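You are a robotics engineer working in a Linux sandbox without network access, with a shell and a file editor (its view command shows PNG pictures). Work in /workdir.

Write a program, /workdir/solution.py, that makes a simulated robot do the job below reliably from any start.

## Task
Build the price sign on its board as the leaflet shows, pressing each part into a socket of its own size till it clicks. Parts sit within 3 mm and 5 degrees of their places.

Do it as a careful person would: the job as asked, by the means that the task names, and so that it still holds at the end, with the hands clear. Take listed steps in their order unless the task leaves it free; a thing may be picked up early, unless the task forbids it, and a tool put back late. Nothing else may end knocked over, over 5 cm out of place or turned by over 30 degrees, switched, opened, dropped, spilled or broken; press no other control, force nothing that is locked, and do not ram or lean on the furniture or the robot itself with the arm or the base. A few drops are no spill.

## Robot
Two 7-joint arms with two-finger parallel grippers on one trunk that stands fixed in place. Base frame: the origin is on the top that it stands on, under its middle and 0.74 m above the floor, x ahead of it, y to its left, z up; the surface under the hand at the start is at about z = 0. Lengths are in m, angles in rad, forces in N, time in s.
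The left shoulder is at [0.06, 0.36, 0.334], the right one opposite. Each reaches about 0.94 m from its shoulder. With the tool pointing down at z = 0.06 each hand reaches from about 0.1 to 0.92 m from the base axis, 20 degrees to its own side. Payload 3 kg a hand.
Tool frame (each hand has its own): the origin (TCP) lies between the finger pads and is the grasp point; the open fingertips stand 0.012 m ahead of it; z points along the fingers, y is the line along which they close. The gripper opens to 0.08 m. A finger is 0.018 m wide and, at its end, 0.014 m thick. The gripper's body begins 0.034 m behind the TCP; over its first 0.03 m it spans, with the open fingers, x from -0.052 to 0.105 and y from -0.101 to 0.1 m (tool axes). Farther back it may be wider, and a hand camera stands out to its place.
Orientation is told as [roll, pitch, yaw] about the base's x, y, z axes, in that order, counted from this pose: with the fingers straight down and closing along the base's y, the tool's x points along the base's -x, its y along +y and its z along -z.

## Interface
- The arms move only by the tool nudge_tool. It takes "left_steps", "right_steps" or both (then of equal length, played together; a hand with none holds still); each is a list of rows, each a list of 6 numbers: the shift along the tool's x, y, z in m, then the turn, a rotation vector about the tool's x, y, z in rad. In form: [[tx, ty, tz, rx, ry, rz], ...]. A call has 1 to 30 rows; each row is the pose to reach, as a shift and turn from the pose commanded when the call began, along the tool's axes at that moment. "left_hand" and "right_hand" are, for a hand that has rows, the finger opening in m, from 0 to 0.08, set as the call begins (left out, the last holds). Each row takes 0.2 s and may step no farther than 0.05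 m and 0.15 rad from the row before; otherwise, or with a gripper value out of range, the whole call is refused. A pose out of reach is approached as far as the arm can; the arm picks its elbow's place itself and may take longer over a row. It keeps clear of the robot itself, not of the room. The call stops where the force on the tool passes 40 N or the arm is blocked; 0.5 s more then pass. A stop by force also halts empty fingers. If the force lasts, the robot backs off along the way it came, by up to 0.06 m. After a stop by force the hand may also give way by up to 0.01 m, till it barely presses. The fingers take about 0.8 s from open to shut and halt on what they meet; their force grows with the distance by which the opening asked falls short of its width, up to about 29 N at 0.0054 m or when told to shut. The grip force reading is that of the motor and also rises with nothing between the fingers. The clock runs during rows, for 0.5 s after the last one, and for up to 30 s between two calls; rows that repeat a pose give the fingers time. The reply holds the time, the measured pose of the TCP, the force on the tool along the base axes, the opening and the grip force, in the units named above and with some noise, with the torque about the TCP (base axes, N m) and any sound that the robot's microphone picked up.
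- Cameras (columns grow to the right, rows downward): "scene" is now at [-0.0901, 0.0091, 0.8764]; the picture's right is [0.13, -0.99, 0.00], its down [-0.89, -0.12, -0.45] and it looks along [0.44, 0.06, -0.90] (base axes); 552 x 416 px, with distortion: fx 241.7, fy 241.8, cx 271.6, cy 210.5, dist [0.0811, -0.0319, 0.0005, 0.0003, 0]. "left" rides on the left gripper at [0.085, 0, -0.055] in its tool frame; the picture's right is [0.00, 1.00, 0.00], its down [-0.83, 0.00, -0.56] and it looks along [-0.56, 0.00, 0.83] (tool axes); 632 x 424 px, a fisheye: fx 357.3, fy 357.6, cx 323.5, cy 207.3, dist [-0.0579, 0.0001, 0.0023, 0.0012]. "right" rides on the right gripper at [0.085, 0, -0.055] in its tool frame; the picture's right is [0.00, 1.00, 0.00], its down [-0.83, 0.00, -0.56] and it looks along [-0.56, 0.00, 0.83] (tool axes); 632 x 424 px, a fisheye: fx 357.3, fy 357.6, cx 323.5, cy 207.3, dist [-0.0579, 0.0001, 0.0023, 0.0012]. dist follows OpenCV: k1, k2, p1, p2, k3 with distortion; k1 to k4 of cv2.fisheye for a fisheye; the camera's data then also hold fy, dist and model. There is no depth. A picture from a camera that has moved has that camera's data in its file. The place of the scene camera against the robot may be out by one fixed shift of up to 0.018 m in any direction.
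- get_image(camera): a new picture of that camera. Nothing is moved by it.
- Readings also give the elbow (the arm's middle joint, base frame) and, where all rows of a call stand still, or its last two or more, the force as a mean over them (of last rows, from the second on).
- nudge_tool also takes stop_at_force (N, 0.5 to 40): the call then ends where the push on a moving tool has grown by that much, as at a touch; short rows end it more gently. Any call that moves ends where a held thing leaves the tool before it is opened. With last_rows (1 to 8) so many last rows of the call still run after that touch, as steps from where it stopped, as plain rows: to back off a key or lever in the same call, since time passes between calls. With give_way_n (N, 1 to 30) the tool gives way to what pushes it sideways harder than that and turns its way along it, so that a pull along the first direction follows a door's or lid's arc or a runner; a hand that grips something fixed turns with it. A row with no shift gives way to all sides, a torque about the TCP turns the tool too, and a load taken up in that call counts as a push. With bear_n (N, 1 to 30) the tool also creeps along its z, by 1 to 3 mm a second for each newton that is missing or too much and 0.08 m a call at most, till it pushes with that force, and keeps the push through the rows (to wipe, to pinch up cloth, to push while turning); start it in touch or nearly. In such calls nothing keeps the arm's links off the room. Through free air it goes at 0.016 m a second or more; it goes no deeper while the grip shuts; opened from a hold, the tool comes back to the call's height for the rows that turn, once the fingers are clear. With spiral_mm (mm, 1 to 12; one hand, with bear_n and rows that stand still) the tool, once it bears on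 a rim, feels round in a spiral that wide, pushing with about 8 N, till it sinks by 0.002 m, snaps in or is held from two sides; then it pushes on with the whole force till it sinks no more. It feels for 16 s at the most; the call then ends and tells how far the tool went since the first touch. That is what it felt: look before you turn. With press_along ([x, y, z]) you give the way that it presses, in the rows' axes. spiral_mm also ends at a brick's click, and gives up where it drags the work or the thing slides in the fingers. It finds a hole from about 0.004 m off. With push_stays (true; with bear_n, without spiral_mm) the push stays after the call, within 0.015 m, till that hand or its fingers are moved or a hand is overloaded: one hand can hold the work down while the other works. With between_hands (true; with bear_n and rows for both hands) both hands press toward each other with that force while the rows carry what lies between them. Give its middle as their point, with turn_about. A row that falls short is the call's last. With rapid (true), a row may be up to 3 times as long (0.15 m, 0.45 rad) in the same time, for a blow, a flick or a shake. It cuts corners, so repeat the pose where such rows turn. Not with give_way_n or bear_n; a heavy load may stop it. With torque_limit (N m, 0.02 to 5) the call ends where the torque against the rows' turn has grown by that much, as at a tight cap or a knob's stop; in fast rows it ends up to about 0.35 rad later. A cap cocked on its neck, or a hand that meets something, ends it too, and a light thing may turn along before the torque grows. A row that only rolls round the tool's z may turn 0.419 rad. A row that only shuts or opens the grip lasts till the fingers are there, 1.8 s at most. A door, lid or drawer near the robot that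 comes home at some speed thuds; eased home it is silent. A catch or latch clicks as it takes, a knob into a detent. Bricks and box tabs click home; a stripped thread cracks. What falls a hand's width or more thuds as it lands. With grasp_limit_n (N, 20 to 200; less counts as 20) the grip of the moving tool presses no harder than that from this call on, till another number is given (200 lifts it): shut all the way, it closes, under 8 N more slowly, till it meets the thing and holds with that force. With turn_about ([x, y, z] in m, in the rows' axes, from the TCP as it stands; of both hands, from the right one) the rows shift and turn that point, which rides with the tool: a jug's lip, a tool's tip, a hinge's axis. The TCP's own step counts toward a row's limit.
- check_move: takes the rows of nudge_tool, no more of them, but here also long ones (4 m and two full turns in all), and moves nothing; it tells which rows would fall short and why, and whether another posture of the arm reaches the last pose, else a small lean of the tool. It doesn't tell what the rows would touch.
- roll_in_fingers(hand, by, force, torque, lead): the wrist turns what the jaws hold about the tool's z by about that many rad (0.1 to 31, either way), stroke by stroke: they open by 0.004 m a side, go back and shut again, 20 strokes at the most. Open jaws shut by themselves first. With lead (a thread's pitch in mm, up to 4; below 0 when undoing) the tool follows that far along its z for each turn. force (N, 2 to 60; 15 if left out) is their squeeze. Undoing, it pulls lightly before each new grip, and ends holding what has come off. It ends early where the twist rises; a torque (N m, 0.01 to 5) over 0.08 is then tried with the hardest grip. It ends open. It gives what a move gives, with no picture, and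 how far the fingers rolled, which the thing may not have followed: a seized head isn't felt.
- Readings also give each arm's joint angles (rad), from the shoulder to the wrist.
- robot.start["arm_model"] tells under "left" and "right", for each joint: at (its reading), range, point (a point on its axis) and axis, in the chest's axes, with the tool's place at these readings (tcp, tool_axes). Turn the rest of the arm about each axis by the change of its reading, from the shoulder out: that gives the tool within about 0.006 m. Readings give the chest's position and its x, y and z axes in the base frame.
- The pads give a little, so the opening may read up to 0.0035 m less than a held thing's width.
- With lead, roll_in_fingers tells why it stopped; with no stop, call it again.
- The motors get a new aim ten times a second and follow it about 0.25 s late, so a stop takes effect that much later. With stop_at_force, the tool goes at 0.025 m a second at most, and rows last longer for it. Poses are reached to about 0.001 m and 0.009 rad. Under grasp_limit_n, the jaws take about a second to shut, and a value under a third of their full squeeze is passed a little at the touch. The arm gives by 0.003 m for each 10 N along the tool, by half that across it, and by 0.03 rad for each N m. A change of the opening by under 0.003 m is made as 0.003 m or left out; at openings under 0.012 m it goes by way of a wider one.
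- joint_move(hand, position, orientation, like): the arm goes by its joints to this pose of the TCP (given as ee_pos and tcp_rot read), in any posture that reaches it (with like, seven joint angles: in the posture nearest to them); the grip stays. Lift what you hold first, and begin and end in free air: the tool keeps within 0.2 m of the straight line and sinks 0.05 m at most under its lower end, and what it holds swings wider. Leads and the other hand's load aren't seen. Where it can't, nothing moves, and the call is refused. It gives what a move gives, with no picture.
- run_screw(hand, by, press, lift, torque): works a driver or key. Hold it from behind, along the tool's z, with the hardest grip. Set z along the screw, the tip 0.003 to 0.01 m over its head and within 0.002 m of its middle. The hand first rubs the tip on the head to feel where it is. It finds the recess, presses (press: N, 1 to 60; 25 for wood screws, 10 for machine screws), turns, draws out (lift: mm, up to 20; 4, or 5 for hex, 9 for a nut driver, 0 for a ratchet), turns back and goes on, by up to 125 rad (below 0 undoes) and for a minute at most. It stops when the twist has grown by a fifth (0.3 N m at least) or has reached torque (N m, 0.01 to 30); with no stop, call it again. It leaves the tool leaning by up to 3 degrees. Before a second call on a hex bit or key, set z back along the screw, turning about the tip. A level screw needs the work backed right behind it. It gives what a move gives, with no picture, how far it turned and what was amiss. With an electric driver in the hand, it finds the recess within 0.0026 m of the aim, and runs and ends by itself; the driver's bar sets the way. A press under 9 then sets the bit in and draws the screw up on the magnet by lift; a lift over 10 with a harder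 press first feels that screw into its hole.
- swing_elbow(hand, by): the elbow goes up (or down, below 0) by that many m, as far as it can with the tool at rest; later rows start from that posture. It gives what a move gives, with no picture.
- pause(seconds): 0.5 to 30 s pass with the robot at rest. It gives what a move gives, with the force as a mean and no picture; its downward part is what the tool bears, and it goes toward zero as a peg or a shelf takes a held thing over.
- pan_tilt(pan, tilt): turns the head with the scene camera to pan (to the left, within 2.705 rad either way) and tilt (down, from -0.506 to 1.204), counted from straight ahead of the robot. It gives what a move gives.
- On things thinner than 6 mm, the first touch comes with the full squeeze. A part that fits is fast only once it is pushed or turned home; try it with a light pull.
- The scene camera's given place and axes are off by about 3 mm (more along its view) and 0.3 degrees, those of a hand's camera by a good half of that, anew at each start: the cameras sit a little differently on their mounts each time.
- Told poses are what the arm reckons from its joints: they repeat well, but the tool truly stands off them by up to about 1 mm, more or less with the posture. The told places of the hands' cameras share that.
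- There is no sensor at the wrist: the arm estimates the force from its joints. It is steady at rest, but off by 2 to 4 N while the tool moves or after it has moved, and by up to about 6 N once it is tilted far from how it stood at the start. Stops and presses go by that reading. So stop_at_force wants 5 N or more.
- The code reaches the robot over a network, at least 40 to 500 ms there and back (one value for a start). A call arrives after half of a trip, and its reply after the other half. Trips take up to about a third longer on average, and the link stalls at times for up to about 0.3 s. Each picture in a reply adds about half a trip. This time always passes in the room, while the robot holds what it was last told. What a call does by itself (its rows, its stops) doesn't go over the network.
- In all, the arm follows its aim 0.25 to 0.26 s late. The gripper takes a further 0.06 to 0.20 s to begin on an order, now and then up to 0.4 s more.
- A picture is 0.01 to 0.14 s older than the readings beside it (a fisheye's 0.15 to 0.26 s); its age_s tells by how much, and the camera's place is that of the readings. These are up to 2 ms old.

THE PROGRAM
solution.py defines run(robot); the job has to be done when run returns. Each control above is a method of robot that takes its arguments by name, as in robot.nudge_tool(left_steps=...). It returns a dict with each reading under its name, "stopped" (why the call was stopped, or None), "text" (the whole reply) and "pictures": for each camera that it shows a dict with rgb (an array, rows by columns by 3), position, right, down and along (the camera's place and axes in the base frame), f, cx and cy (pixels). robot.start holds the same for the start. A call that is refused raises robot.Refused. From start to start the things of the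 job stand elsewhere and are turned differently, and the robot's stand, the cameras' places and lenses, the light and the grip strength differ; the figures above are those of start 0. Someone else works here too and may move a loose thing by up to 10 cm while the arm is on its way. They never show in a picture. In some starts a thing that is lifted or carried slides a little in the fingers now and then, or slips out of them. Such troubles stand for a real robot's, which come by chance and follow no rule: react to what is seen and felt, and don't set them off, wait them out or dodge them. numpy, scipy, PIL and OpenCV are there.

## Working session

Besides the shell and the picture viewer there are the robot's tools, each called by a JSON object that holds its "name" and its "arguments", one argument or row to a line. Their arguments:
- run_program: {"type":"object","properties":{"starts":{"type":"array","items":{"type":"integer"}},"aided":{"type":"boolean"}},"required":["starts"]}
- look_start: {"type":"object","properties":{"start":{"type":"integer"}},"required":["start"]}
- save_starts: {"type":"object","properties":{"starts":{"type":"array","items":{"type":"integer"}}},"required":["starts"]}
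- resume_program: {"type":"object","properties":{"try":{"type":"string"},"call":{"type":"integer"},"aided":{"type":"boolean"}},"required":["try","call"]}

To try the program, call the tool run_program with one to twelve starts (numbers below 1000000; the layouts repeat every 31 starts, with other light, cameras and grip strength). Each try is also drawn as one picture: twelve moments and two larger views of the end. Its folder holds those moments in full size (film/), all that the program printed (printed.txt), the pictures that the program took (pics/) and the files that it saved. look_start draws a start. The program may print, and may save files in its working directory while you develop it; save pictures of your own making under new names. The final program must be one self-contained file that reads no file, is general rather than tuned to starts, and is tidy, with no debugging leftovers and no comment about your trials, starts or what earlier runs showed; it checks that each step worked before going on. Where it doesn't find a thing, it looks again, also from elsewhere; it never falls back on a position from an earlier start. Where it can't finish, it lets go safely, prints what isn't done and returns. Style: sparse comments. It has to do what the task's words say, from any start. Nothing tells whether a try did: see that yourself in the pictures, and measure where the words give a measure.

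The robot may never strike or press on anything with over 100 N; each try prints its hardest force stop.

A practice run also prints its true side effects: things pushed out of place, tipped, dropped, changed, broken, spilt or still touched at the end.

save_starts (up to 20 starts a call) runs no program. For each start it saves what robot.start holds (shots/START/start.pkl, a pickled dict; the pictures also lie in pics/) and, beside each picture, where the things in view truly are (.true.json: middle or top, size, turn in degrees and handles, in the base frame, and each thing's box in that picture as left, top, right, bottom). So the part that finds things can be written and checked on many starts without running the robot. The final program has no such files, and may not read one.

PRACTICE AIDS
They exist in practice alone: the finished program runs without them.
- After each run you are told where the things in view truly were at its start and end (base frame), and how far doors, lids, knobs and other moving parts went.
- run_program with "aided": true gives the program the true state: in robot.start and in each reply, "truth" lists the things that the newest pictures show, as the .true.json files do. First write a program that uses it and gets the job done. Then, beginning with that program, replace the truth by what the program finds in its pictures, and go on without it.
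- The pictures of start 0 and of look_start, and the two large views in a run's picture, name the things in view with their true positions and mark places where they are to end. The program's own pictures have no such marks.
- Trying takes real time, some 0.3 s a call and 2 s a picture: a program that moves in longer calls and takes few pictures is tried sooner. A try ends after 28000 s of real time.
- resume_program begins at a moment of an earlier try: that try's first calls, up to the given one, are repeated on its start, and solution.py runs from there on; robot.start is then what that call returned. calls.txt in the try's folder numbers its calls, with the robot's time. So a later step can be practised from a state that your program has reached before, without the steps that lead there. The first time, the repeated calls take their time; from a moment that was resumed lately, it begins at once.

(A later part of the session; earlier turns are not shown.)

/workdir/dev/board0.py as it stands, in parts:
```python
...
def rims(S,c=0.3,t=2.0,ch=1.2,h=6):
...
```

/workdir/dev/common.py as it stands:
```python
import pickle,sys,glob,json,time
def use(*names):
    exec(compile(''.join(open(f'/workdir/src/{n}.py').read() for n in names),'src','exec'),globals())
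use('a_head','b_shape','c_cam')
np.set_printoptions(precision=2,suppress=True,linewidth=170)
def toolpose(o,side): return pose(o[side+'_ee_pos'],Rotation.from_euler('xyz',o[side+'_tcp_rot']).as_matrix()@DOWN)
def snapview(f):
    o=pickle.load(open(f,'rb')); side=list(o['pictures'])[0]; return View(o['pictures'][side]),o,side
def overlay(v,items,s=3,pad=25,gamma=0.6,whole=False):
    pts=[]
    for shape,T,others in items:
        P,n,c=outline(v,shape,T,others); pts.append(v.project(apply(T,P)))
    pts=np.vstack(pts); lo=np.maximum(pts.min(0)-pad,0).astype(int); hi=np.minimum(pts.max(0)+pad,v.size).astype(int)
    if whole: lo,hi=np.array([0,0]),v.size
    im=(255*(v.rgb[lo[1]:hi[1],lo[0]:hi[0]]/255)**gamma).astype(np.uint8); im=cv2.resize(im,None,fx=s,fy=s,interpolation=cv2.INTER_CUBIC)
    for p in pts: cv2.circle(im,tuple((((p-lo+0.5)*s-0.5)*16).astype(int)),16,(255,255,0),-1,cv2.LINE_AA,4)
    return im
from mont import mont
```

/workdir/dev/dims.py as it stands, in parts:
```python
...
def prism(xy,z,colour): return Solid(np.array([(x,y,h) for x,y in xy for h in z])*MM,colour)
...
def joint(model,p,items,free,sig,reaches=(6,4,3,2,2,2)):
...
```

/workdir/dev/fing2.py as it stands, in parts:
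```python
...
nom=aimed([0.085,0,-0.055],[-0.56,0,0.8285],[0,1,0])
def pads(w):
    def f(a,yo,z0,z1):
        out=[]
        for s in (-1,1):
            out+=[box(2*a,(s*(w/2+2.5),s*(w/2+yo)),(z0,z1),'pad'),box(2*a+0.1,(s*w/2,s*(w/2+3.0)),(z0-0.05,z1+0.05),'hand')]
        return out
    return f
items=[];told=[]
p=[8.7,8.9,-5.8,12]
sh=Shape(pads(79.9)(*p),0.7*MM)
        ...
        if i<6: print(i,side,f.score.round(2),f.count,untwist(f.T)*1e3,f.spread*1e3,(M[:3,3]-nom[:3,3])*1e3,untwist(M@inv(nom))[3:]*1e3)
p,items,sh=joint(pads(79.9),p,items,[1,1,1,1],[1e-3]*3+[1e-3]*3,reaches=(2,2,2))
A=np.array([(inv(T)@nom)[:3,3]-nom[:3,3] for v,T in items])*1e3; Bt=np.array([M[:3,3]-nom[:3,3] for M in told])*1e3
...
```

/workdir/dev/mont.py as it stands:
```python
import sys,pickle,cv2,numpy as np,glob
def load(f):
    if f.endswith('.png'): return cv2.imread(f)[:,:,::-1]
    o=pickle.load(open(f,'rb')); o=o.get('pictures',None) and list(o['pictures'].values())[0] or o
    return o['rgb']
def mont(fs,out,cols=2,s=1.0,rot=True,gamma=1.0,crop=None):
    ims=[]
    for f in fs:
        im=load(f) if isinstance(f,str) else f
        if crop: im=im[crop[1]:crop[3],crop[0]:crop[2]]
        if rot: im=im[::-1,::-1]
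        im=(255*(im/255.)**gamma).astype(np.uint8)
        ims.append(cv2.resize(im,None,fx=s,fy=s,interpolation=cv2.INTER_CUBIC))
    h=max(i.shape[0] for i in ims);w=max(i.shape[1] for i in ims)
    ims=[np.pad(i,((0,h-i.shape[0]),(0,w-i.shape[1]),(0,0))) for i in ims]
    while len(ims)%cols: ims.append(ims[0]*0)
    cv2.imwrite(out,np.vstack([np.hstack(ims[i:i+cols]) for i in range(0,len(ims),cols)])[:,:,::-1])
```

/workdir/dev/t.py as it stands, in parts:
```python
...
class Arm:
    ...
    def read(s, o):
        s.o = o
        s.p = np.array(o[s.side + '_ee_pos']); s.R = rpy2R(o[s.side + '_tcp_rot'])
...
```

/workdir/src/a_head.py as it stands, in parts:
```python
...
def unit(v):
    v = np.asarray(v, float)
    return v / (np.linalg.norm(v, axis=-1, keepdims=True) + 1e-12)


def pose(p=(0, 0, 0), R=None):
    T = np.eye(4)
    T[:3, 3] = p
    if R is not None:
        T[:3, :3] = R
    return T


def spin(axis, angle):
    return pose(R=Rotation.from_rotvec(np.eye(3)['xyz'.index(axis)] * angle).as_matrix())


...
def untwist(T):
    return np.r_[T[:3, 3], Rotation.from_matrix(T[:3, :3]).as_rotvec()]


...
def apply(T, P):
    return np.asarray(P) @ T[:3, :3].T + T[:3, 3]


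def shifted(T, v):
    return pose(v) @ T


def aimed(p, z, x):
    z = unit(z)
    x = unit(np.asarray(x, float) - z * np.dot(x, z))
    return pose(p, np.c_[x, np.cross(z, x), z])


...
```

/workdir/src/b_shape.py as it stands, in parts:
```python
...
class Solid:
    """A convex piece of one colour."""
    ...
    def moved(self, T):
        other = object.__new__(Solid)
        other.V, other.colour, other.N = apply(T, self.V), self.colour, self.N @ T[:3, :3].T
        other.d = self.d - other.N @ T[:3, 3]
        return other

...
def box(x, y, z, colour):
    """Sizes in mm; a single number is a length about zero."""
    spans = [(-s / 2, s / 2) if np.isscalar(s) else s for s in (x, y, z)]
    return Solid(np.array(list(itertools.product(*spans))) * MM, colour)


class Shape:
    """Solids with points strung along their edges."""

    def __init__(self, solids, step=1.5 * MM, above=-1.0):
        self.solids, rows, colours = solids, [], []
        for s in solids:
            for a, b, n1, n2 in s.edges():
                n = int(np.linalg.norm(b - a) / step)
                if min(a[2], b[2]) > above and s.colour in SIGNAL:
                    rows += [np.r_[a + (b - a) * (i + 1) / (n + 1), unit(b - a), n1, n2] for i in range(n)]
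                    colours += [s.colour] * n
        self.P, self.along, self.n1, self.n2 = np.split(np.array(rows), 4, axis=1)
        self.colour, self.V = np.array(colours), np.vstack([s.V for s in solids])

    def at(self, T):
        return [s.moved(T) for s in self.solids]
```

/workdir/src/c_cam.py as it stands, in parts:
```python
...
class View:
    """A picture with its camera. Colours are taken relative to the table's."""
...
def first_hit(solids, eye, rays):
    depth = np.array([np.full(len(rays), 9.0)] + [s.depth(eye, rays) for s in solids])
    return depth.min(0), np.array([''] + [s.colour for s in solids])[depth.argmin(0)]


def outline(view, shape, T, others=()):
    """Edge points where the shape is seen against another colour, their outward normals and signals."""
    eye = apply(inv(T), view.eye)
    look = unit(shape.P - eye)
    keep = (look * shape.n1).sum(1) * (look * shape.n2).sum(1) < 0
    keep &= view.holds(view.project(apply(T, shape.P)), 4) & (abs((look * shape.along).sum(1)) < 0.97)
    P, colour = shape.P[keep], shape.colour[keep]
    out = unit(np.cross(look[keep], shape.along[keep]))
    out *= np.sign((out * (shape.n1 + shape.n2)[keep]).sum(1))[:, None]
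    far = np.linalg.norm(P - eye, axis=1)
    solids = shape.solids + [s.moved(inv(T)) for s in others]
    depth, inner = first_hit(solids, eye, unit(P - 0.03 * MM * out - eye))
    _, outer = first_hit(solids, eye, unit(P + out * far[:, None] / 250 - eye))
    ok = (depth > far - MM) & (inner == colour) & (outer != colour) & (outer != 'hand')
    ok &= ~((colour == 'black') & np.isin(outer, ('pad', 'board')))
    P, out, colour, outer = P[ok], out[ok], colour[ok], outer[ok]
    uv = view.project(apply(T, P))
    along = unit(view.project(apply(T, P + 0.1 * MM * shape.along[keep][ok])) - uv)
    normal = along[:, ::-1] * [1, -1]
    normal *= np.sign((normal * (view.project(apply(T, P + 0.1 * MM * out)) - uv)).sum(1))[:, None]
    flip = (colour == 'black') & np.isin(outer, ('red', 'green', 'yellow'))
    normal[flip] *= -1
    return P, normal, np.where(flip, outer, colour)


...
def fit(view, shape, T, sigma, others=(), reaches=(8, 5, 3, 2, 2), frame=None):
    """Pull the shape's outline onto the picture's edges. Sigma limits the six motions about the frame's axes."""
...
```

View /workdir/dev/m0.png

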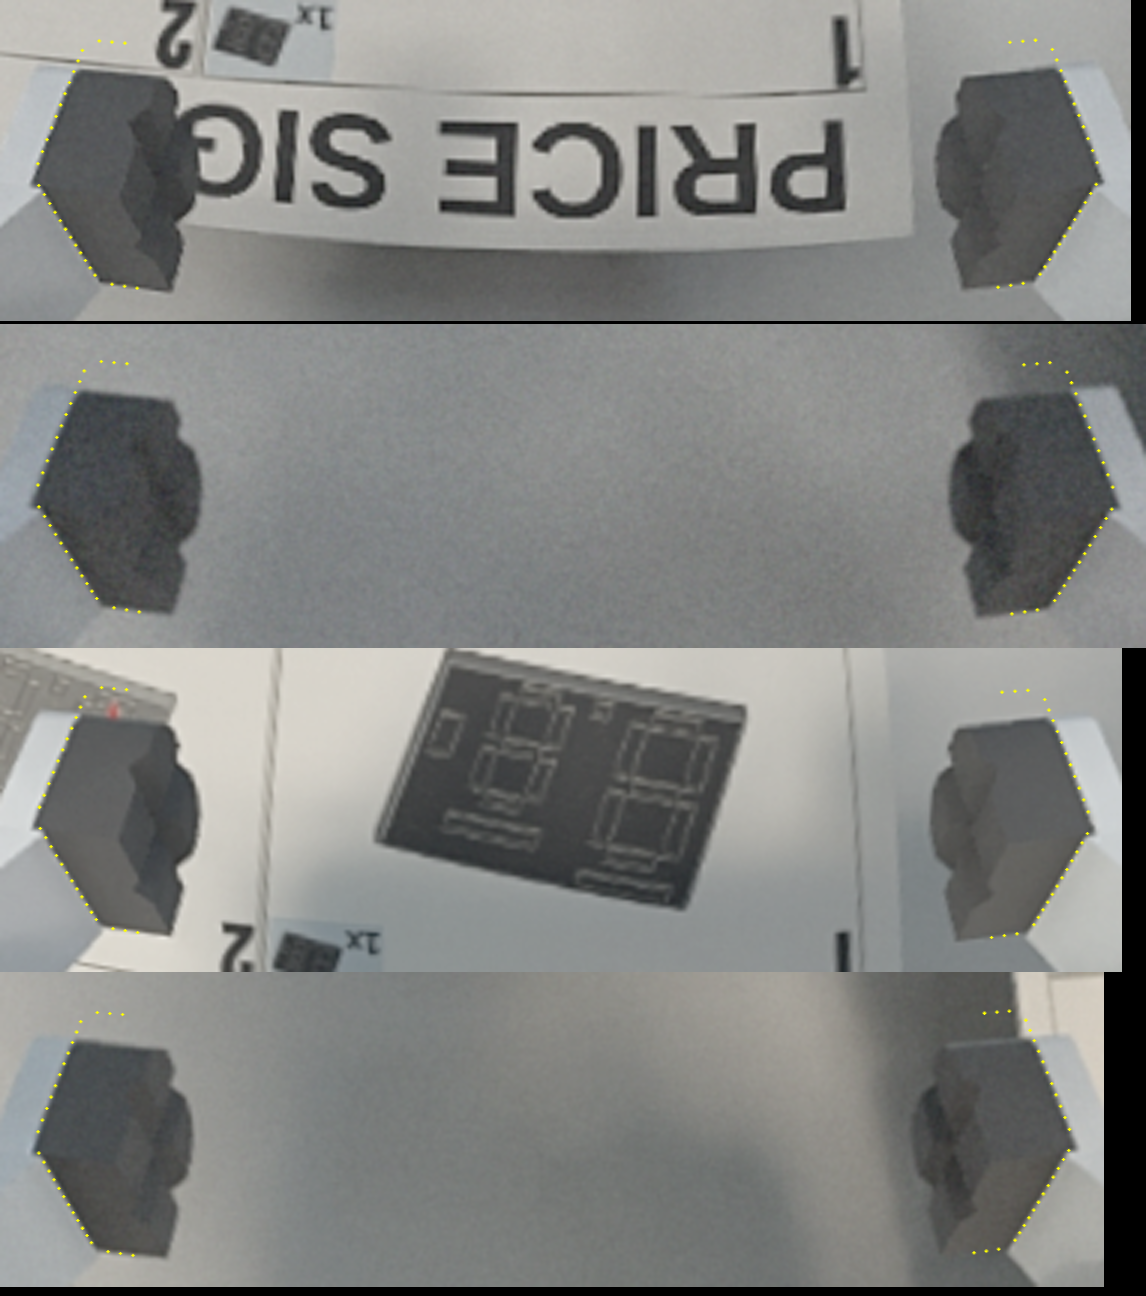

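```bash
cd /workdir; sed -i 's/^p=\[8.7,8.9,-5.8,12\]/p=[8.9,8.8,-4.8,10.2]/' dev/fing2.py; python dev/fing2.py | tail -18; python - <<'EOF'
import sys; sys.path.insert(0,'dev')
from common import *
nom=aimed([0.085,0,-0.055],[-0.56,0,0.8285],[0,1,0])
P=[[0.53,0.1007,0.2399],[0.5,0.1005,0.1604],[0.4801,0.1002,0.0905],[0.5301,0.0002,0.24],[0.5,0,0.1596],[0.4801,-0.0002,0.0895],[0.5298,-0.1003,0.24],[0.5001,-0.0999,0.1598],[0.4799,-0.0996,0.09],[0.2998,-0.0002,0.1496],[0.2901,0.0503,0.0696],[0.3699,0.0502,0.0694],[0.3699,-0.0504,0.0696],[0.2901,-0.05,0.0699]]
for i,p in enumerate(P):
    v=snapview(f'runs/004_start3/snap{i+1:03d}.pkl')[0]; T=v.T@inv(nom); print((T[:3,3]-p)*1e3,Rotation.from_matrix(T[:3,:3]@DOWN).as_euler('xyz')*1e3)
s=pickle.load(open('shots/3/start.pkl','rb')); print(s['left_ee_pos'],s['left_tcp_rot'],(View(s['pictures']['left']).T@inv(nom))[:3,3]*1e3, s['pictures']['left']['along'].tolist())
EOF
```

```text
1 right 0.69 128 [ 0.14  0.89  2.53  0.08  0.   -0.03] [0.1  0.05 0.08 0.93 1.   0.97] [-0.3 -1.8 -0.7] [ 0.97 -4.24 -1.25]
2 left 0.7 128 [ 0.87 -2.06  0.45  0.31 -0.   -0.16] [0.1  0.05 0.07 0.92 1.   0.98] [ 0.1  1.9 -0.1] [ 0.34 -3.47 -1.04]
2 right 0.71 128 [ 3.03  1.8  -1.92 -0.38  0.02  0.21] [0.1  0.06 0.09 0.94 1.   0.98] [ 0.8 -1.3 -0.6] [ 0.63 -3.38 -1.28]
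3 left 0.71 128 [ 2.22 -0.87 -1.66 -0.18  0.    0.1 ] [0.09 0.05 0.07 0.92 1.   0.97] [-1.1 -1.1  0. ] [ 0.08 -3.97 -0.65]
3 right 0.71 128 [ 0.22  2.27 -1.55  0.14 -0.   -0.08] [0.1  0.06 0.07 0.92 1.   0.98] [ 0.7   1.47 -0.4 ] [-0.4  -4.52  0.1 ]
4 left 0.69 128 [ 1.04 -0.87  2.23  0.02  0.02  0.  ] [0.09 0.05 0.08 0.93 1.   0.98] [ 0.8 -1.5  0.1] [-1.2  -2.66 -0.9 ]
4 right 0.71 128 [ 1.74 -0.8   1.18  0.16  0.01 -0.08] [0.09 0.05 0.08 0.93 1.   0.97] [-0.61  1.13 -0.17] [-1.52 -3.46 -1.9 ]
5 left 0.69 128 [ 2.29 -3.47 -0.64  0.02  0.04  0.01] [0.09 0.05 0.07 0.92 1.   0.97] [-1.7  -0.81  0.1 ] [-3.   -1.22  0.4 ]
5 right 0.7 128 [ 1.51 -0.84  0.01 -0.08 -0.01  0.06] [0.09 0.05 0.07 0.92 1.   0.97] [ 1.2  1.4 -0.7] [-2.7  -1.66  0.6 ]
p [ 9.52  8.42 -5.15  9.84] sd [0.02 0.07 0.14 0.18] rms 0.21
true [-0.98  0.11 -0.5 ] [1.26 1.13 1.98] told [ 0.07 -0.05 -0.22] [1.37 1.25 0.34] diff [1.79 1.72 1.99]
told rot [-0.24 -2.67 -0.06] [1.05 1.1  1.16]
[[ 1.    0.04 -0.63  0.08  0.01  0.15]
 [ 0.04  1.    0.02 -0.02 -0.03  0.23]
 [-0.63  0.02  1.   -0.03  0.13  0.07]
 [ 0.08 -0.02 -0.03  1.   -0.08  0.13]
 [ 0.01 -0.03  0.13 -0.08  1.   -0.11]
 [ 0.15  0.23  0.07  0.13 -0.11  1.  ]]
[ 0.94 -1.33  0.14] [  -1.36 -306.81    0.42]
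[ 1.36 -1.33  0.12] [  -1.72 -307.59    0.67]
[ 1.15 -1.14  0.38] [  -1.75 -307.25    0.57]
[ 0.98 -1.04  0.41] [   0.21 -304.47    0.54]
[ 1.29 -0.7   0.37] [   0.19 -305.03   -0.08]
[ 1.3  -1.02  0.27] [   0.35 -305.11   -0.37]
[ 1.3 -0.8  0.2] [   0.24 -305.39   -0.13]
[ 1.4  -1.36  0.17] [  -0.07 -305.11    0.46]
[ 1.2  -1.09  0.59] [   0.26 -305.25   -0.02]
[ 1.55 -1.02  0.28] [  3.15 294.79   4.72]
[ 1.47 -1.12  0.19] [  2.98 294.6    4.85]
[ 1.47 -1.13  0.39] [  3.21 294.6    4.53]
[ 1.3  -0.98  0.03] [ -0.38 295.46   2.1 ]
[ 1.64 -0.9  -0.03] [ -1.12 294.93   2.45]
[0.5406, 0.0948, 0.2757] [0.0, 0.0, 0.0] [541.92  93.75 276.04] [0.5633, 0.0003, -0.8263]
```

```bash
cd /workdir; python - <<'EOF'
s=open('dev/fing2.py').read()
s=s.replace("[-0.56,0,0.8285]","[-0.085,0,0.125]").replace("def f(a,yo,z0,z1):","def f(a0,a1,yo,z0,z1):").replace("box(2*a,","box((a0,a1),").replace("box(2*a+0.1,","box((a0-0.05,a1+0.05),")
s=s.replace("p=[8.9,8.8,-4.8,10.2]","p=[-8.7,10.2,8.5,-4.8,10.2]").replace("[1,1,1,1],[1e-3]*3+[1e-3]*3,reaches=(2,2,2))","[1,1,1,1,1],[1e-3]*3+[1e-3]*3,reaches=(2,2,2))\nfor k in range(3):\n    m=np.mean([T[:3,3] for v,T in items],0)*1e3; print(m); p+=[m[0],m[0],0,m[2],m[2]]; items=[(v,shifted(T,-m*[1,0,1]*MM)) for v,T in items]\n    p,items,sh=joint(pads(79.9),p,items,[1,1,1,1,1],[1e-3]*3+[1e-3]*3,reaches=(2,))")
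s=s.replace("if i<6:","if 0:")
s+="\nprint([round(fit(v,sh,T,[2e-3]*3+[1e-3]*3,reaches=(2,)).score,2) for v,T in items[:20]])"
open('dev/fing2.py','w').write(s)
EOF
python dev/fing2.py | sed 's/np.float64//g'
```

```text
p [-8.76 10.32  8.44 -4.85 10.34] sd [0.61 0.49 0.32 0.34 0.44] rms 0.2
[ 0.01 -0.11 -0.01]
p [-8.73 10.34  8.43 -4.87 10.38] sd [0.61 0.49 0.32 0.34 0.44] rms 0.2
[ 0.   -0.11  0.  ]
p [-8.72 10.35  8.42 -4.88 10.42] sd [0.61 0.49 0.32 0.34 0.44] rms 0.2
[ 0.   -0.11  0.  ]
p [-8.71 10.36  8.42 -4.88 10.44] sd [0.61 0.49 0.32 0.34 0.44] rms 0.2
true [-0.    0.11 -0.  ] [1.27 1.13 1.98] told [ 0.07 -0.05 -0.22] [1.37 1.25 0.34] diff [1.79 1.72 1.98]
told rot [-0.24  0.12 -0.06] [1.05 1.1  1.16]
[[ 1.    0.04 -0.63  0.08  0.01  0.15]
 [ 0.04  1.    0.02 -0.02 -0.04  0.23]
 [-0.63  0.02  1.   -0.03  0.13  0.07]
 [ 0.08 -0.02 -0.03  1.   -0.08  0.13]
 [ 0.01 -0.04  0.13 -0.08  1.   -0.11]
 [ 0.15  0.23  0.07  0.13 -0.11  1.  ]]
[(0.89), (0.85), (0.85), (0.81), (0.85), (0.85), (0.86), (0.85), (0.85), (0.84), (0.76), (0.84), (0.85), (0.84), (0.85), (0.88), (0.85), (0.84), (0.8), (0.87)]
```

View /workdir/dev/m0.png

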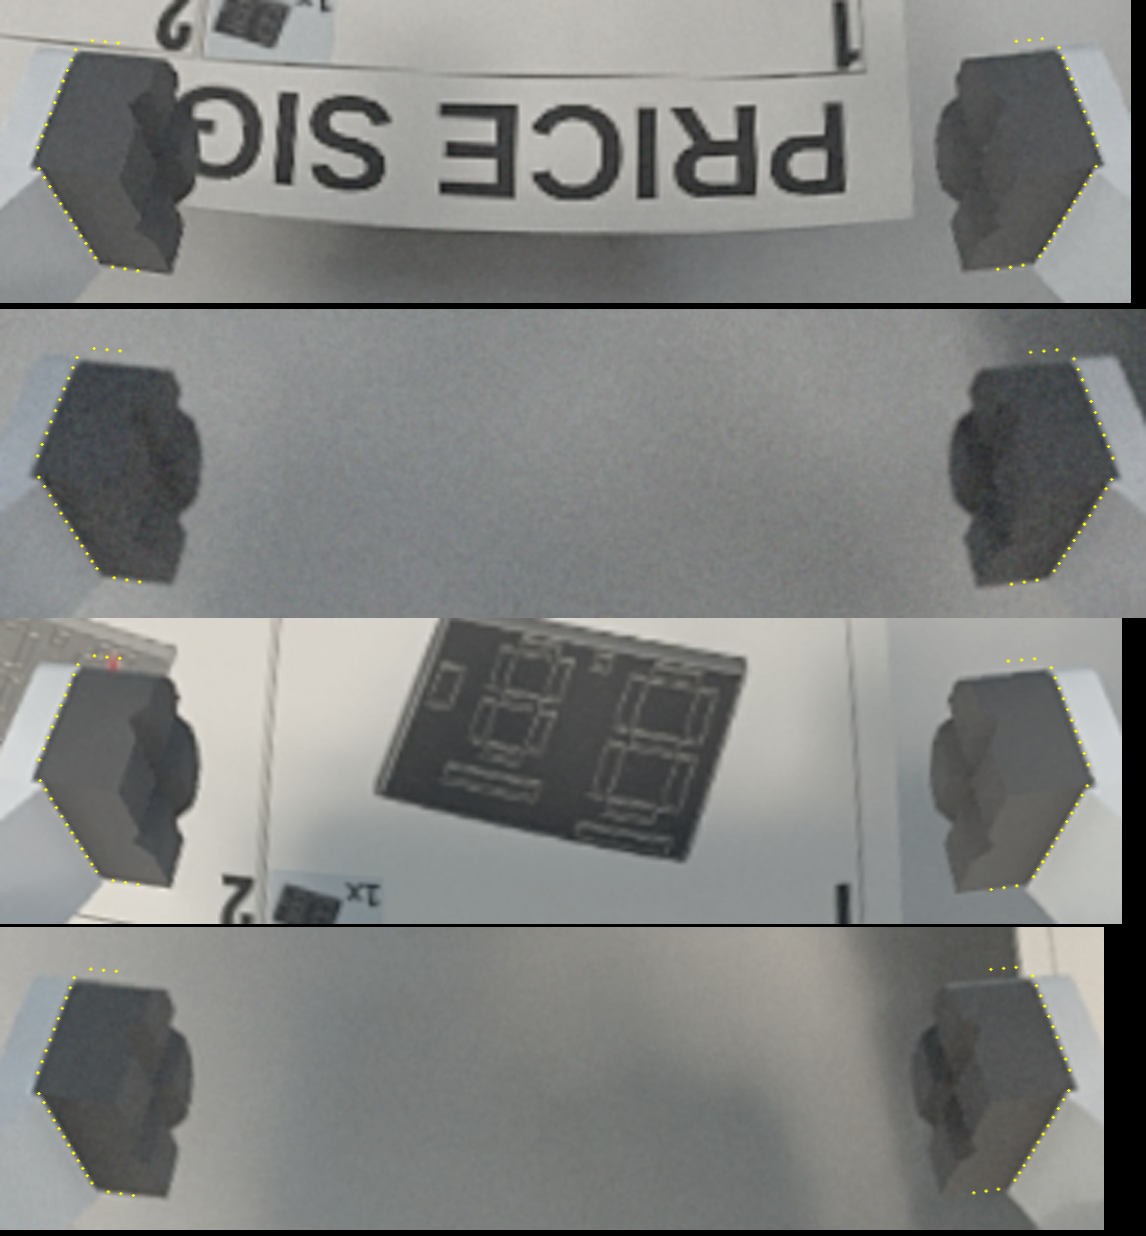

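```bash
cd /workdir; python - <<'EOF'
s=open('dev/fing2.py').read()
a=s.index("def pads(w):"); b=s.index("items=[];told=[]")
s=s[:a]+'''def prismy(xz,y,colour): return Solid(np.array([(x,h,z) for x,z in xz for h in y])*MM,colour)
def pads(w):
    def f(a0,a1,yo,z0,z1,a2):
        out=[]
        for s in (-1,1):
            xz=np.array([(a0,z0),(a1,z0),(a2,z1),(-8,z1)])
            out+=[prismy(xz,(s*(w/2+2.5),s*(w/2+yo)),'pad'),prismy(xz*1.01,(s*w/2,s*(w/2+3.0)),'hand')]
        return out
    return f
'''+s[b:]
s=s.replace("p=[-8.7,10.2,8.5,-4.8,10.2]","p=[-8.7,10.3,8.5,-4.8,10.6,8.8]").replace("[1,1,1,1,1]","[1,1,1,1,1,1]").replace("m[2],m[2]]","m[2],m[2],m[0]]").replace("reaches=(2,2,2))\nfor","reaches=(3,3,2,2,2))\nfor")
open('dev/fing2.py','w').write(s)
EOF
python dev/fing2.py | sed 's/np.float64//g' | grep -v '^ \['; python -c "
import cv2; im=cv2.imread('/workdir/dev/m0.png'); cv2.imwrite('/workdir/dev/m0.png',np:=im[:620])"
```

```text
p [-9.49  9.78  8.69 -4.49  9.38  9.59] sd [0.55 0.44 0.29 0.31 0.39 0.44] rms 0.19
[ 0.25 -0.11 -0.11]
p [-9.24 10.03  8.69 -4.6   9.27  9.84] sd [0.55 0.44 0.29 0.31 0.39 0.44] rms 0.19
[-0.   -0.11 -0.  ]
p [-9.24 10.03  8.7  -4.59  9.27  9.84] sd [0.55 0.44 0.29 0.31 0.39 0.44] rms 0.19
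[-0.   -0.11  0.  ]
p [-9.25 10.02  8.7  -4.59  9.27  9.83] sd [0.55 0.44 0.29 0.31 0.39 0.44] rms 0.19
true [0.02 0.11 0.02] [1.28 1.13 1.97] told [ 0.07 -0.05 -0.22] [1.37 1.25 0.34] diff [1.8  1.72 1.98]
told rot [-0.24  0.12 -0.06] [1.05 1.1  1.16]
[[ 1.    0.04 -0.65  0.08  0.    0.15]
[(0.97), (0.98), (0.97), (0.88), (0.98), (0.98), (0.98), (0.97), (0.97), (0.96), (0.87), (0.97), (0.97), (0.97), (0.96), (0.91), (0.97), (0.94), (0.91), (0.96)]
```

View /workdir/dev/m0.png

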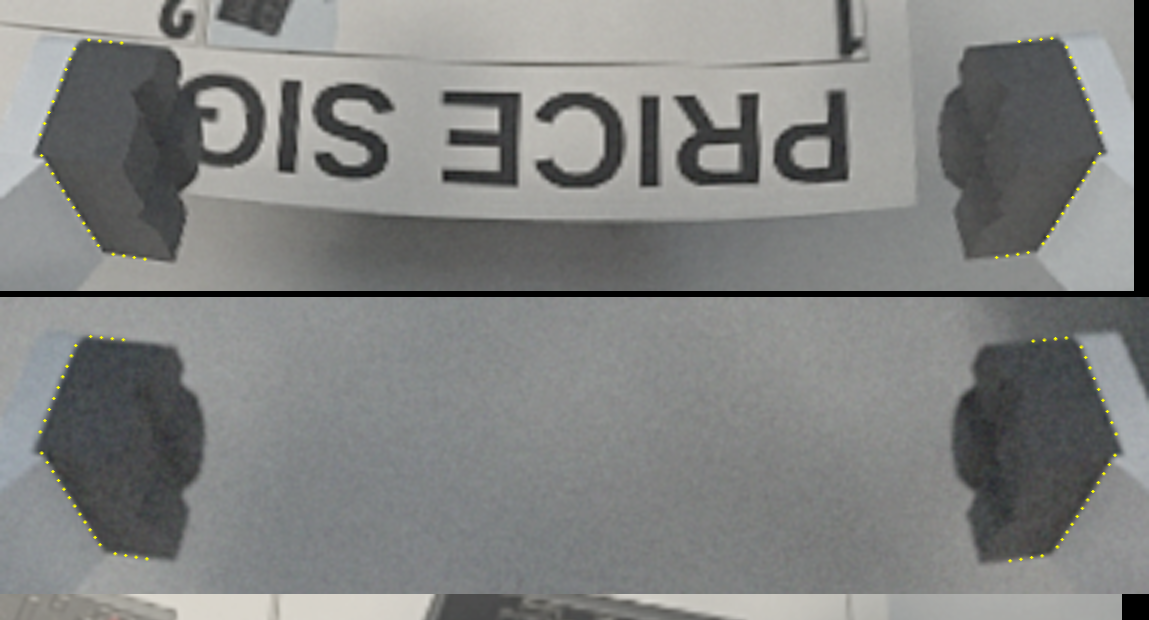

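```bash
cd /workdir; cat runs/007_start3/printed.txt | grep -v "^left_\|^right_\|^chest\|^head\|^time" | cut -c1-200 | head -40
cat > src/d_things.py <<'EOF'


# ---------------------------------------------------------------- the job's things
# A part's frame: origin under its black foot, x along its length, z up as it sits in its socket.

FOOT, RIM, BOARD = 6 * MM, 24 * MM, (240, 195)


class Kind:
    def __init__(self, name, colour, size, foot, sockets, solids, waist=None):
        self.name, self.colour = name, colour
        self.length, self.width, self.height = np.array(size) * MM
        self.foot, self.waist = np.array(foot) * MM, self.width if waist is None else waist * MM
        self.shape = Shape([box(*foot, (0, 6), 'black')] + solids, MM)
        self.sockets = [pose([x * MM, y * MM, -FOOT]) @ spin('z', np.radians(a)) for x, y, a in sockets]
        self.middle = np.array([0, 0, self.height / 2])


def bar(name, colour, length, width, sockets):
    a, b = length / 2, width / 2
    head = prism([(a, 0), (a - b, b), (b - a, b), (-a, 0), (b - a, -b), (a - b, -b)], 'z', (6, 18), colour)
    return Kind(name, colour, (length, width, 18), (length - width - 2, width - 3), sockets, [head])


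def digit(x, y, across, up):
    return ([(x, y + k * up, 0) for k in (-1, 0, 1)],
            [(x + i * across / 2, y + j * up / 2, 90) for i in (-1, 1) for j in (-1, 1)])


LARGE, SMALL = digit(-63.5, -12.5, 54, 68), digit(44.5, -27.5, 44, 54)
FIN = prism([(-38, 8.5), (-38, 30), (-28, 42), (28, 42), (38, 30), (38, 8.5)], 'y', (-1.5, 1.5), 'black')
# In the leaflet's order; sockets in mm and degrees from the board's middle.
KINDS = [bar('short red bar', 'red', 50, 14, LARGE[0]),
         bar('long red bar', 'red', 64, 14, LARGE[1]),
         bar('short green bar', 'green', 40, 12, SMALL[0]),
         bar('long green bar', 'green', 50, 12, SMALL[1]),
         Kind('blue driver', 'blue', (44, 18, 22), (36, 14), [(103.5, -25.5, 90)],
              [box(44, 18, (6, 20), 'blue'), box(34, 13, (20, 22), 'metal')]),
         Kind('yellow dot', 'yellow', (14, 14, 18), (10, 10), [(-5.5, -80.5, 0)], [box(14, 14, (6, 18), 'yellow')]),
         Kind('visor', 'black', (76, 16, 42), (68, 12), [(-63.5, 85.5, 0), (44.5, 56.5, 0)],
              [box(76, 16, (6, 8.5), 'black'), FIN], waist=3)]


def rim_walls(kind, socket):
    for turn, (a, b) in zip(range(4), itertools.cycle([kind.foot / MM / 2 + 0.3, kind.foot[::-1] / MM / 2 + 0.3])):
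        wall = prism([(a, 0), (a + 2, 0), (a + 2, 6), (a + 1.2, 6), (a, 4.8)], 'y', (-b - 2, b + 2), 'white')
        yield wall.moved(socket @ spin('z', turn * np.pi / 2))


# The board's frame lies at the top of its rims.
PLATE = box(*BOARD, (-24, -6), 'board')
RIMS = [wall for kind in KINDS for socket in kind.sockets for wall in rim_walls(kind, socket)]

LENS = aimed([0.085, 0, -0.055], [-0.085, 0, 0.125], [0, 1, 0])
PAD_OUTLINE = np.array([(-9.25, -4.6), (10.0, -4.6), (9.85, 9.27), (-8, 9.27)])
OPEN_PADS = Shape([prism(PAD_OUTLINE * k, 'y', (s * a, s * b), colour) for s in (-1, 1)
                   for k, a, b, colour in ((1, 42.45, 48.65, 'pad'), (1.01, 39.95, 42.95, 'hand'))], 0.7 * MM)
PALM = [prism([(-24, -34), (24, -34), (32, -55), (32, -100), (-32, -100), (-32, -55)], 'y', (-101, 101), 'hand'),
        box((-52, -32), 28, (-66, -34), 'pad')]
STALK = [prism([(92, -38), (106, -59), (84, -74), (70, -53)], 'y', (-16, 16), 'pad'),
         prism([(30, -92), (30, -80), (76, -58), (80, -70)], 'y', (-7, 7), 'pad')]


def fingers(opening):
    out = []
    for s in (-1, 1):
        for yz, x, colour in (([(0, -4.6), (8.7, -4.6), (8.7, 12), (0, 12)], 9, 'pad'),
                              ([(8.7, -4.6), (15, -4.6), (13.5, 12), (8.7, 12)], 9, 'hand'),
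                              ([(6, -4.6), (15, -4.6), (26, -22), (26, -34), (10, -34)], 10.5, 'hand')):
            out.append(prism([(s * (opening / MM / 2 + y), z) for y, z in yz], 'x', (-x, x), colour))
    return out
EOF
python - <<'EOF'
s=open('src/b_shape.py').read()
s=s.replace('''class Shape:''','''def prism(outline, axis, span, colour):
    """An outline in the two other axes, drawn out along this one. Sizes in mm."""
    return Solid(np.array([np.insert(np.array(p, float), 'xyz'.index(axis), h) for p in outline for h in span]) * MM, colour)


class Shape:''')
open('src/b_shape.py','w').write(s)
s=open('src/c_cam.py').read()
s=s.replace('''    _, outer = first_hit(solids, eye, unit(P + out * far[:, None] / 250 - eye))
    ok = (depth > far - MM) & (inner == colour) & (outer != colour) & (outer != 'hand')
''','''    behind, outer = first_hit(solids, eye, unit(P + out * far[:, None] / 250 - eye))
    ok = (depth > far - MM) & (inner == colour) & (outer != colour)
    ok &= ~np.isin(outer, ('hand', 'pad', 'metal')) | (behind > far + 5 * MM)
''')
open('src/c_cam.py','w').write(s)
s=open('dev/common.py').read()
s=s.replace("use('a_head','b_shape','c_cam')","use('a_head','b_shape','c_cam','d_things')")
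open('dev/common.py','w').write(s)
EOF
cat > dev/board1.py <<'EOF'
from common import *
s=pickle.load(open('shots/3/start.pkl','rb'))
def calib(f,side):
    v=snapview(f)[0]; v.T=LENS
    fs=[fit(v,OPEN_PADS,pose(np.array([0.83,0,0.56])*k*MM),[2e-3]*3+[1e-3]*3,reaches=(12,8,5,3,2,2)) for k in (-1.5,0,1.5)]
    f=max(fs,key=lambda f:f.score); print(side,untwist(f.T)*1e3,f.score,f.count)
    return inv(inv(toolpose(s,side))@View(s['pictures'][side]).T)@inv(f.T)@LENS
for i in (11,12,16,17,18): calib(f'runs/004_start3/snap{i:03d}.pkl','left')
for i in (7,8): calib(f'runs/005_start3/snap{i:03d}.pkl','right')
C={'left':calib('runs/004_start3/snap015.pkl','left'),'right':calib('runs/005_start3/snap009.pkl','right')}
def cview(f):
    v,o,side=snapview(f); v.T=v.T@C[side]; return v
if __name__=='__main__':
    files=[f'runs/004_start3/snap{i:03d}.pkl' for i in range(10,15)]+[f'runs/007_start3/snap{i:03d}.pkl' for i in (3,4,5)]
    T0=pose([0.325,0,0.024])@spin('z',-np.pi/2); sh=Shape(RIMS,2*MM,above=-3*MM); res={}
    for f in files:
        v=cview(f); t=time.time(); F=fit(v,sh,T0,np.array([3e-3]*3+[0.01]*3),reaches=(8,6,4,2,2)); print(untwist(inv(T0)@F.T)*1e3,round(F.score,2),F.count,round(time.time()-t,2))
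        for k,(kind,S) in enumerate((kd,S) for kd in KINDS for S in kd.sockets):
            g=fit(v,Shape(RIMS[4*k:4*k+4],MM,above=-3*MM),F.T,[1e-3,1e-3,0,0,0,0],RIMS[:0],reaches=(2,2))
            if g.count>60 and g.score>0.4: res.setdefault(k,[]).append(untwist(inv(F.T)@g.T)[:2]*1e3)
    for k in sorted(res): print(k,len(res[k]),np.median(res[k],0),np.std(res[k],0))
    for f,c,yaw,kd in (('004_start3/snap017',[0.435,0.34,0.007],-58,1),('004_start3/snap018',[0.382,0.187,0.007],152,1),('004_start3/snap019',[0.382,0.187,0.007],152,1),('004_start3/snap016',[0.303,0.183,0.007],23,0),('004_start3/snap017',[0.424,0.275,0.007],-74,5),('004_start3/snap019',[0.424,0.275,0.007],-74,5),('005_start3/snap008',[0.368,-0.212,0.006],-79,3),('005_start3/snap009',[0.368,-0.212,0.006],-79,3),('005_start3/snap009',[0.49,-0.113,0.006],78,3),('005_start3/snap008',[0.49,-0.113,0.006],78,3)):
        v=cview(f'runs/{f}.pkl')
        fs=[fit(v,KINDS[kd].shape,pose(c)@spin('z',np.radians(yaw+a))@spin('x',np.pi/2)@pose([0,0,-0.009]),[3e-3,3e-3,1e-3,1e-3,1e-3,0.05],frame=pose(c),reaches=(12,8,5,3,2)) for a in (0,90,180,270)]
        F=max(fs,key=lambda x:x.score); print(f,(apply(F.T,[0,0,0.009])-c)*1e3,round(F.score,2))
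EOF
python dev/board1.py
```

```text
plan left [-0.724  0.066  0.222 -2.14  -0.017  2.207 -0.49 ] [-0.501 -0.547  0.349 -2.808  0.236  2.274 -0.354] sink 0.0 dev 0.03164286686961275
  jm left dq 0.67 err [ 0.018  0.001 -0.019  0.    -0.011  0.001  0.007] dp [-0.1  0.3  0.6] None dt 1.9 1.9
plan right [ 0.012 -0.539  0.054 -2.69   0.035  2.152  0.04 ] [ 1.726 -1.169 -1.459 -2.887 -1.164  2.706 -1.828] sink 0.0 dev 0.1082692536657256
REFUSED it found no way there; nothing moved 0.2731640338897705
  jm right dq 0.47 err [-0.017  0.003  0.019 -0.001  0.01   0.001 -0.008] dp [-0.13   0.206 -0.21 ] None dt 1.8 1.4
  jm right dq 0.46 err [ 0.005 -0.003 -0.006 -0.002 -0.011  0.001  0.002] dp [ 0.146  0.329 -0.61 ] None dt 1.6 1.6
  jm right dq 0.47 err [-0.02   0.027  0.02  -0.007  0.033  0.022 -0.025] dp [-0.391  0.101 -0.388] None dt 1.6 2.2
REFUSED it found no way there; nothing moved 0.2893531322479248
plan left [-0.483 -0.545  0.33  -2.808  0.225  2.276 -0.347] [-2.112 -1.398  1.927 -2.645  2.023  2.933 -0.239] sink 0.0 dev 0.171623623067769
  jm left dq 1.8 err [ 0.009 -0.017 -0.002 -0.006 -0.011 -0.022  0.021] dp [ 0.    -0.071 -0.014] None dt 3.7 3.2
[]
["right joints allow a turn about the tool's z of: [4.712, -2.443]"]
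15 -0.004 every row is in reach dict_keys(['stopped', 'text', 'every row is in reach', 'truth', 'pictures'])
right joints allow a turn about the tool's z of: [4.887, -3.142]
["right joints allow a turn about the tool's z of: [4.538, -2.967]"]
plan right [ 1.361 -0.604 -0.864 -2.953 -0.974  2.999 -0.901] [ 1.732 -1.2   -1.468 -2.883 -1.196  2.678 -1.809] sink 0.0 dev 0.02866008941580612
REFUSED it found no way there; nothing moved 0.25591254234313965
  jm right dq 0.23 err [-0.019  0.015  0.022 -0.008  0.053  0.017 -0.04 ] dp [ 0.145 -0.109 -0.299] None dt 1.4 1.0
  jm right dq 0.19 err [-0.012  0.021  0.016 -0.004  0.038  0.017 -0.031] dp [ 0.05  -0.191 -0.481] None dt 1.2 1.1
  jm right dq 0.2 err [-0.011  0.02   0.01  -0.004  0.038  0.022 -0.031] dp [ 0.286 -0.298  0.185] None dt 1.2 1.2
REFUSED it found no way there; nothing moved 0.2591264247894287
plan left [-2.103 -1.422  1.929 -2.649  2.019  2.913 -0.218] [-2.134 -1.209  1.769 -2.685  1.721  2.762 -0.182] sink 0.0 dev 0.0031054642889000944
  jm left dq 0.3 err [-0.006  0.022  0.001  0.001 -0.004  0.017 -0.005] dp [ 0.    -0.071  0.086] None dt 1.4 1.9
[]
["right joints allow a turn about the tool's z of: [5.236, -0.524]"]
0 -0.004 every row is in reach dict_keys(['stopped', 'text', 'every row is in reach', 'truth', 'pictures'])
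plan right [ 1.628 -1.028 -1.307 -2.906 -1.103  2.782 -1.609] [ 1.743 -1.278 -1.486 -2.874 -1.264  2.609 -1.771] sink 0.0 dev 0.003342704355641016
REFUSED it found no way there; nothing moved 0.2910580635070801
  jm right dq 0.06 err [-0.011  0.038  0.013 -0.006  0.038  0.036 -0.027] dp [ 0.228 -0.013 -0.36 ] None dt 1.4 0.9
  jm right dq 0.1 err [-0.006  0.032  0.014 -0.004  0.043  0.025 -0.027] dp [0.008 0.204 0.238] None dt 1.0 1.0
REFUSED it found no way there; nothing moved 0.9450030326843262
REFUSED it found no way there; nothing moved 0.26894044876098633
plan left [-2.14  -1.189  1.772 -2.684  1.721  2.781 -0.188] [-2.162 -1.201  1.734 -2.67   1.692  2.752 -0.201] sink 0.0 dev 0.00012411328065596475
  jm left dq 0.04 err [-0.006  0.028  0.001  0.001 -0.004  0.022 -0.007] dp [-0.4   -0.057 -0.128] None dt 1.3 0.7
[]
["right joints allow a turn about the tool's z of: [5.411, 0.0]"]
0 0.012 every row is in reach dict_keys(['stopped', 'text', 'every row is in reach', 'truth', 'pictures'])
plan right [ 1.677 -1.119 -1.384 -2.894 -1.14   2.723 -1.717] [ 1.748 -1.327 -1.495 -2.869 -1.301  2.564 -1.752] sink 0.0 dev 0.0015354620559598902
REFUSED it found no way there; nothing moved 0.26381969451904297
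  jm right dq 0.05 err [-0.009  0.042  0.011 -0.006  0.037  0.044 -0.023] dp [0.437 0.259 0.308] None dt 1.3 0.8
left [ 1.2  -0.87 -2.18 -0.43 -0.01  0.23] 0.918040297046027 124
left [ 1.2  -0.86 -2.2  -0.39 -0.02  0.21] 0.9330718349148961 124
left [ 1.17 -0.87 -2.21 -0.34  0.01  0.2 ] 0.8688660638611023 124
left [ 1.19 -0.88 -2.17 -0.62  0.02  0.38] 0.9608352783121114 124
left [ 1.17 -0.88 -2.18 -0.48  0.02  0.26] 0.9256426513307298 124
right [-0.8   2.27 -2.12  0.54 -0.03 -0.33] 0.8884379803423943 124
right [-0.84  2.3  -2.1   0.56 -0.02 -0.33] 0.8976221695642655 124
left [ 1.2  -0.88 -2.18 -0.62  0.01  0.36] 0.9630402935076222 124
right [-0.85  2.29 -2.06  0.68 -0.01 -0.4 ] 0.9237668200524755 124
[-2.07 -1.45  0.52  1.32 -0.83 -1.19] 0.95 963 0.14
[-2.29 -1.69  0.06  3.74 -0.24 -1.97] 0.86 779 0.12
[-2.26 -1.78 -0.05  3.14 -0.86 -2.1 ] 0.95 755 0.11
[-2.59 -1.56 -0.41  1.3  -0.78 -1.08] 0.93 752 0.11
[-2.41 -1.27 -0.09  2.26 -0.66 -2.09] 0.83 790 0.12
[-5.91 -4.27 -0.51 -4.52  2.09  6.38] 0.96 859 0.14
[ 1.39 -3.47  1.02 -1.04 30.16  3.95] 0.34 644 0.11
[ 0.46 -2.    0.28 -0.06 -0.35 -2.09] 0.05 58 0.03
0 5 [-0.02  0.03] [0.47 0.56]
1 7 [-0.   -0.02] [0.57 0.08]
2 4 [-0.02 -0.01] [0.04 0.05]
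3 7 [-0.04  0.03] [0.07 0.52]
4 6 [-0.06 -0.03] [0.04 0.06]
5 6 [ 0.01 -0.06] [0.05 0.12]
6 5 [ 0.03 -0.  ] [0.08 0.08]
7 5 [-0.04  0.17] [0.07 0.13]
8 7 [-0.03 -0.01] [0.09 0.06]
9 5 [-0.    0.05] [0.11 0.09]
10 5 [-0.06  0.  ] [0.06 0.04]
11 5 [-0.05  0.08] [0.1  0.09]
12 5 [0.03 0.03] [0.04 0.08]
13 6 [ 0.08 -0.01] [0.02 0.07]
14 7 [-0.    0.02] [0.11 0.17]
16 4 [ 0.02 -0.03] [0.09 0.1 ]
17 7 [ 0.04 -0.02] [0.12 0.18]
004_start3/snap017 [ 0.47  0.26 -0.91] 0.9
004_start3/snap018 [ 1.51 -0.63 -1.42] 0.83
004_start3/snap019 [ 1.07 -1.02 -1.05] 0.85
004_start3/snap016 [ 0.08 -0.76 -0.79] 0.91
004_start3/snap017 [ 2.52 -2.28 -3.58] 0.89
004_start3/snap019 [ 0.89  0.42 -0.82] 0.68
005_start3/snap008 [ 0.77  0.64 -1.17] 0.87
005_start3/snap009 [ 0.41  2.25 -1.37] 0.86
005_start3/snap009 [ 0.87  3.5  -1.31] 0.93
005_start3/snap008 [ 1.3   1.78 -1.42] 0.92
```

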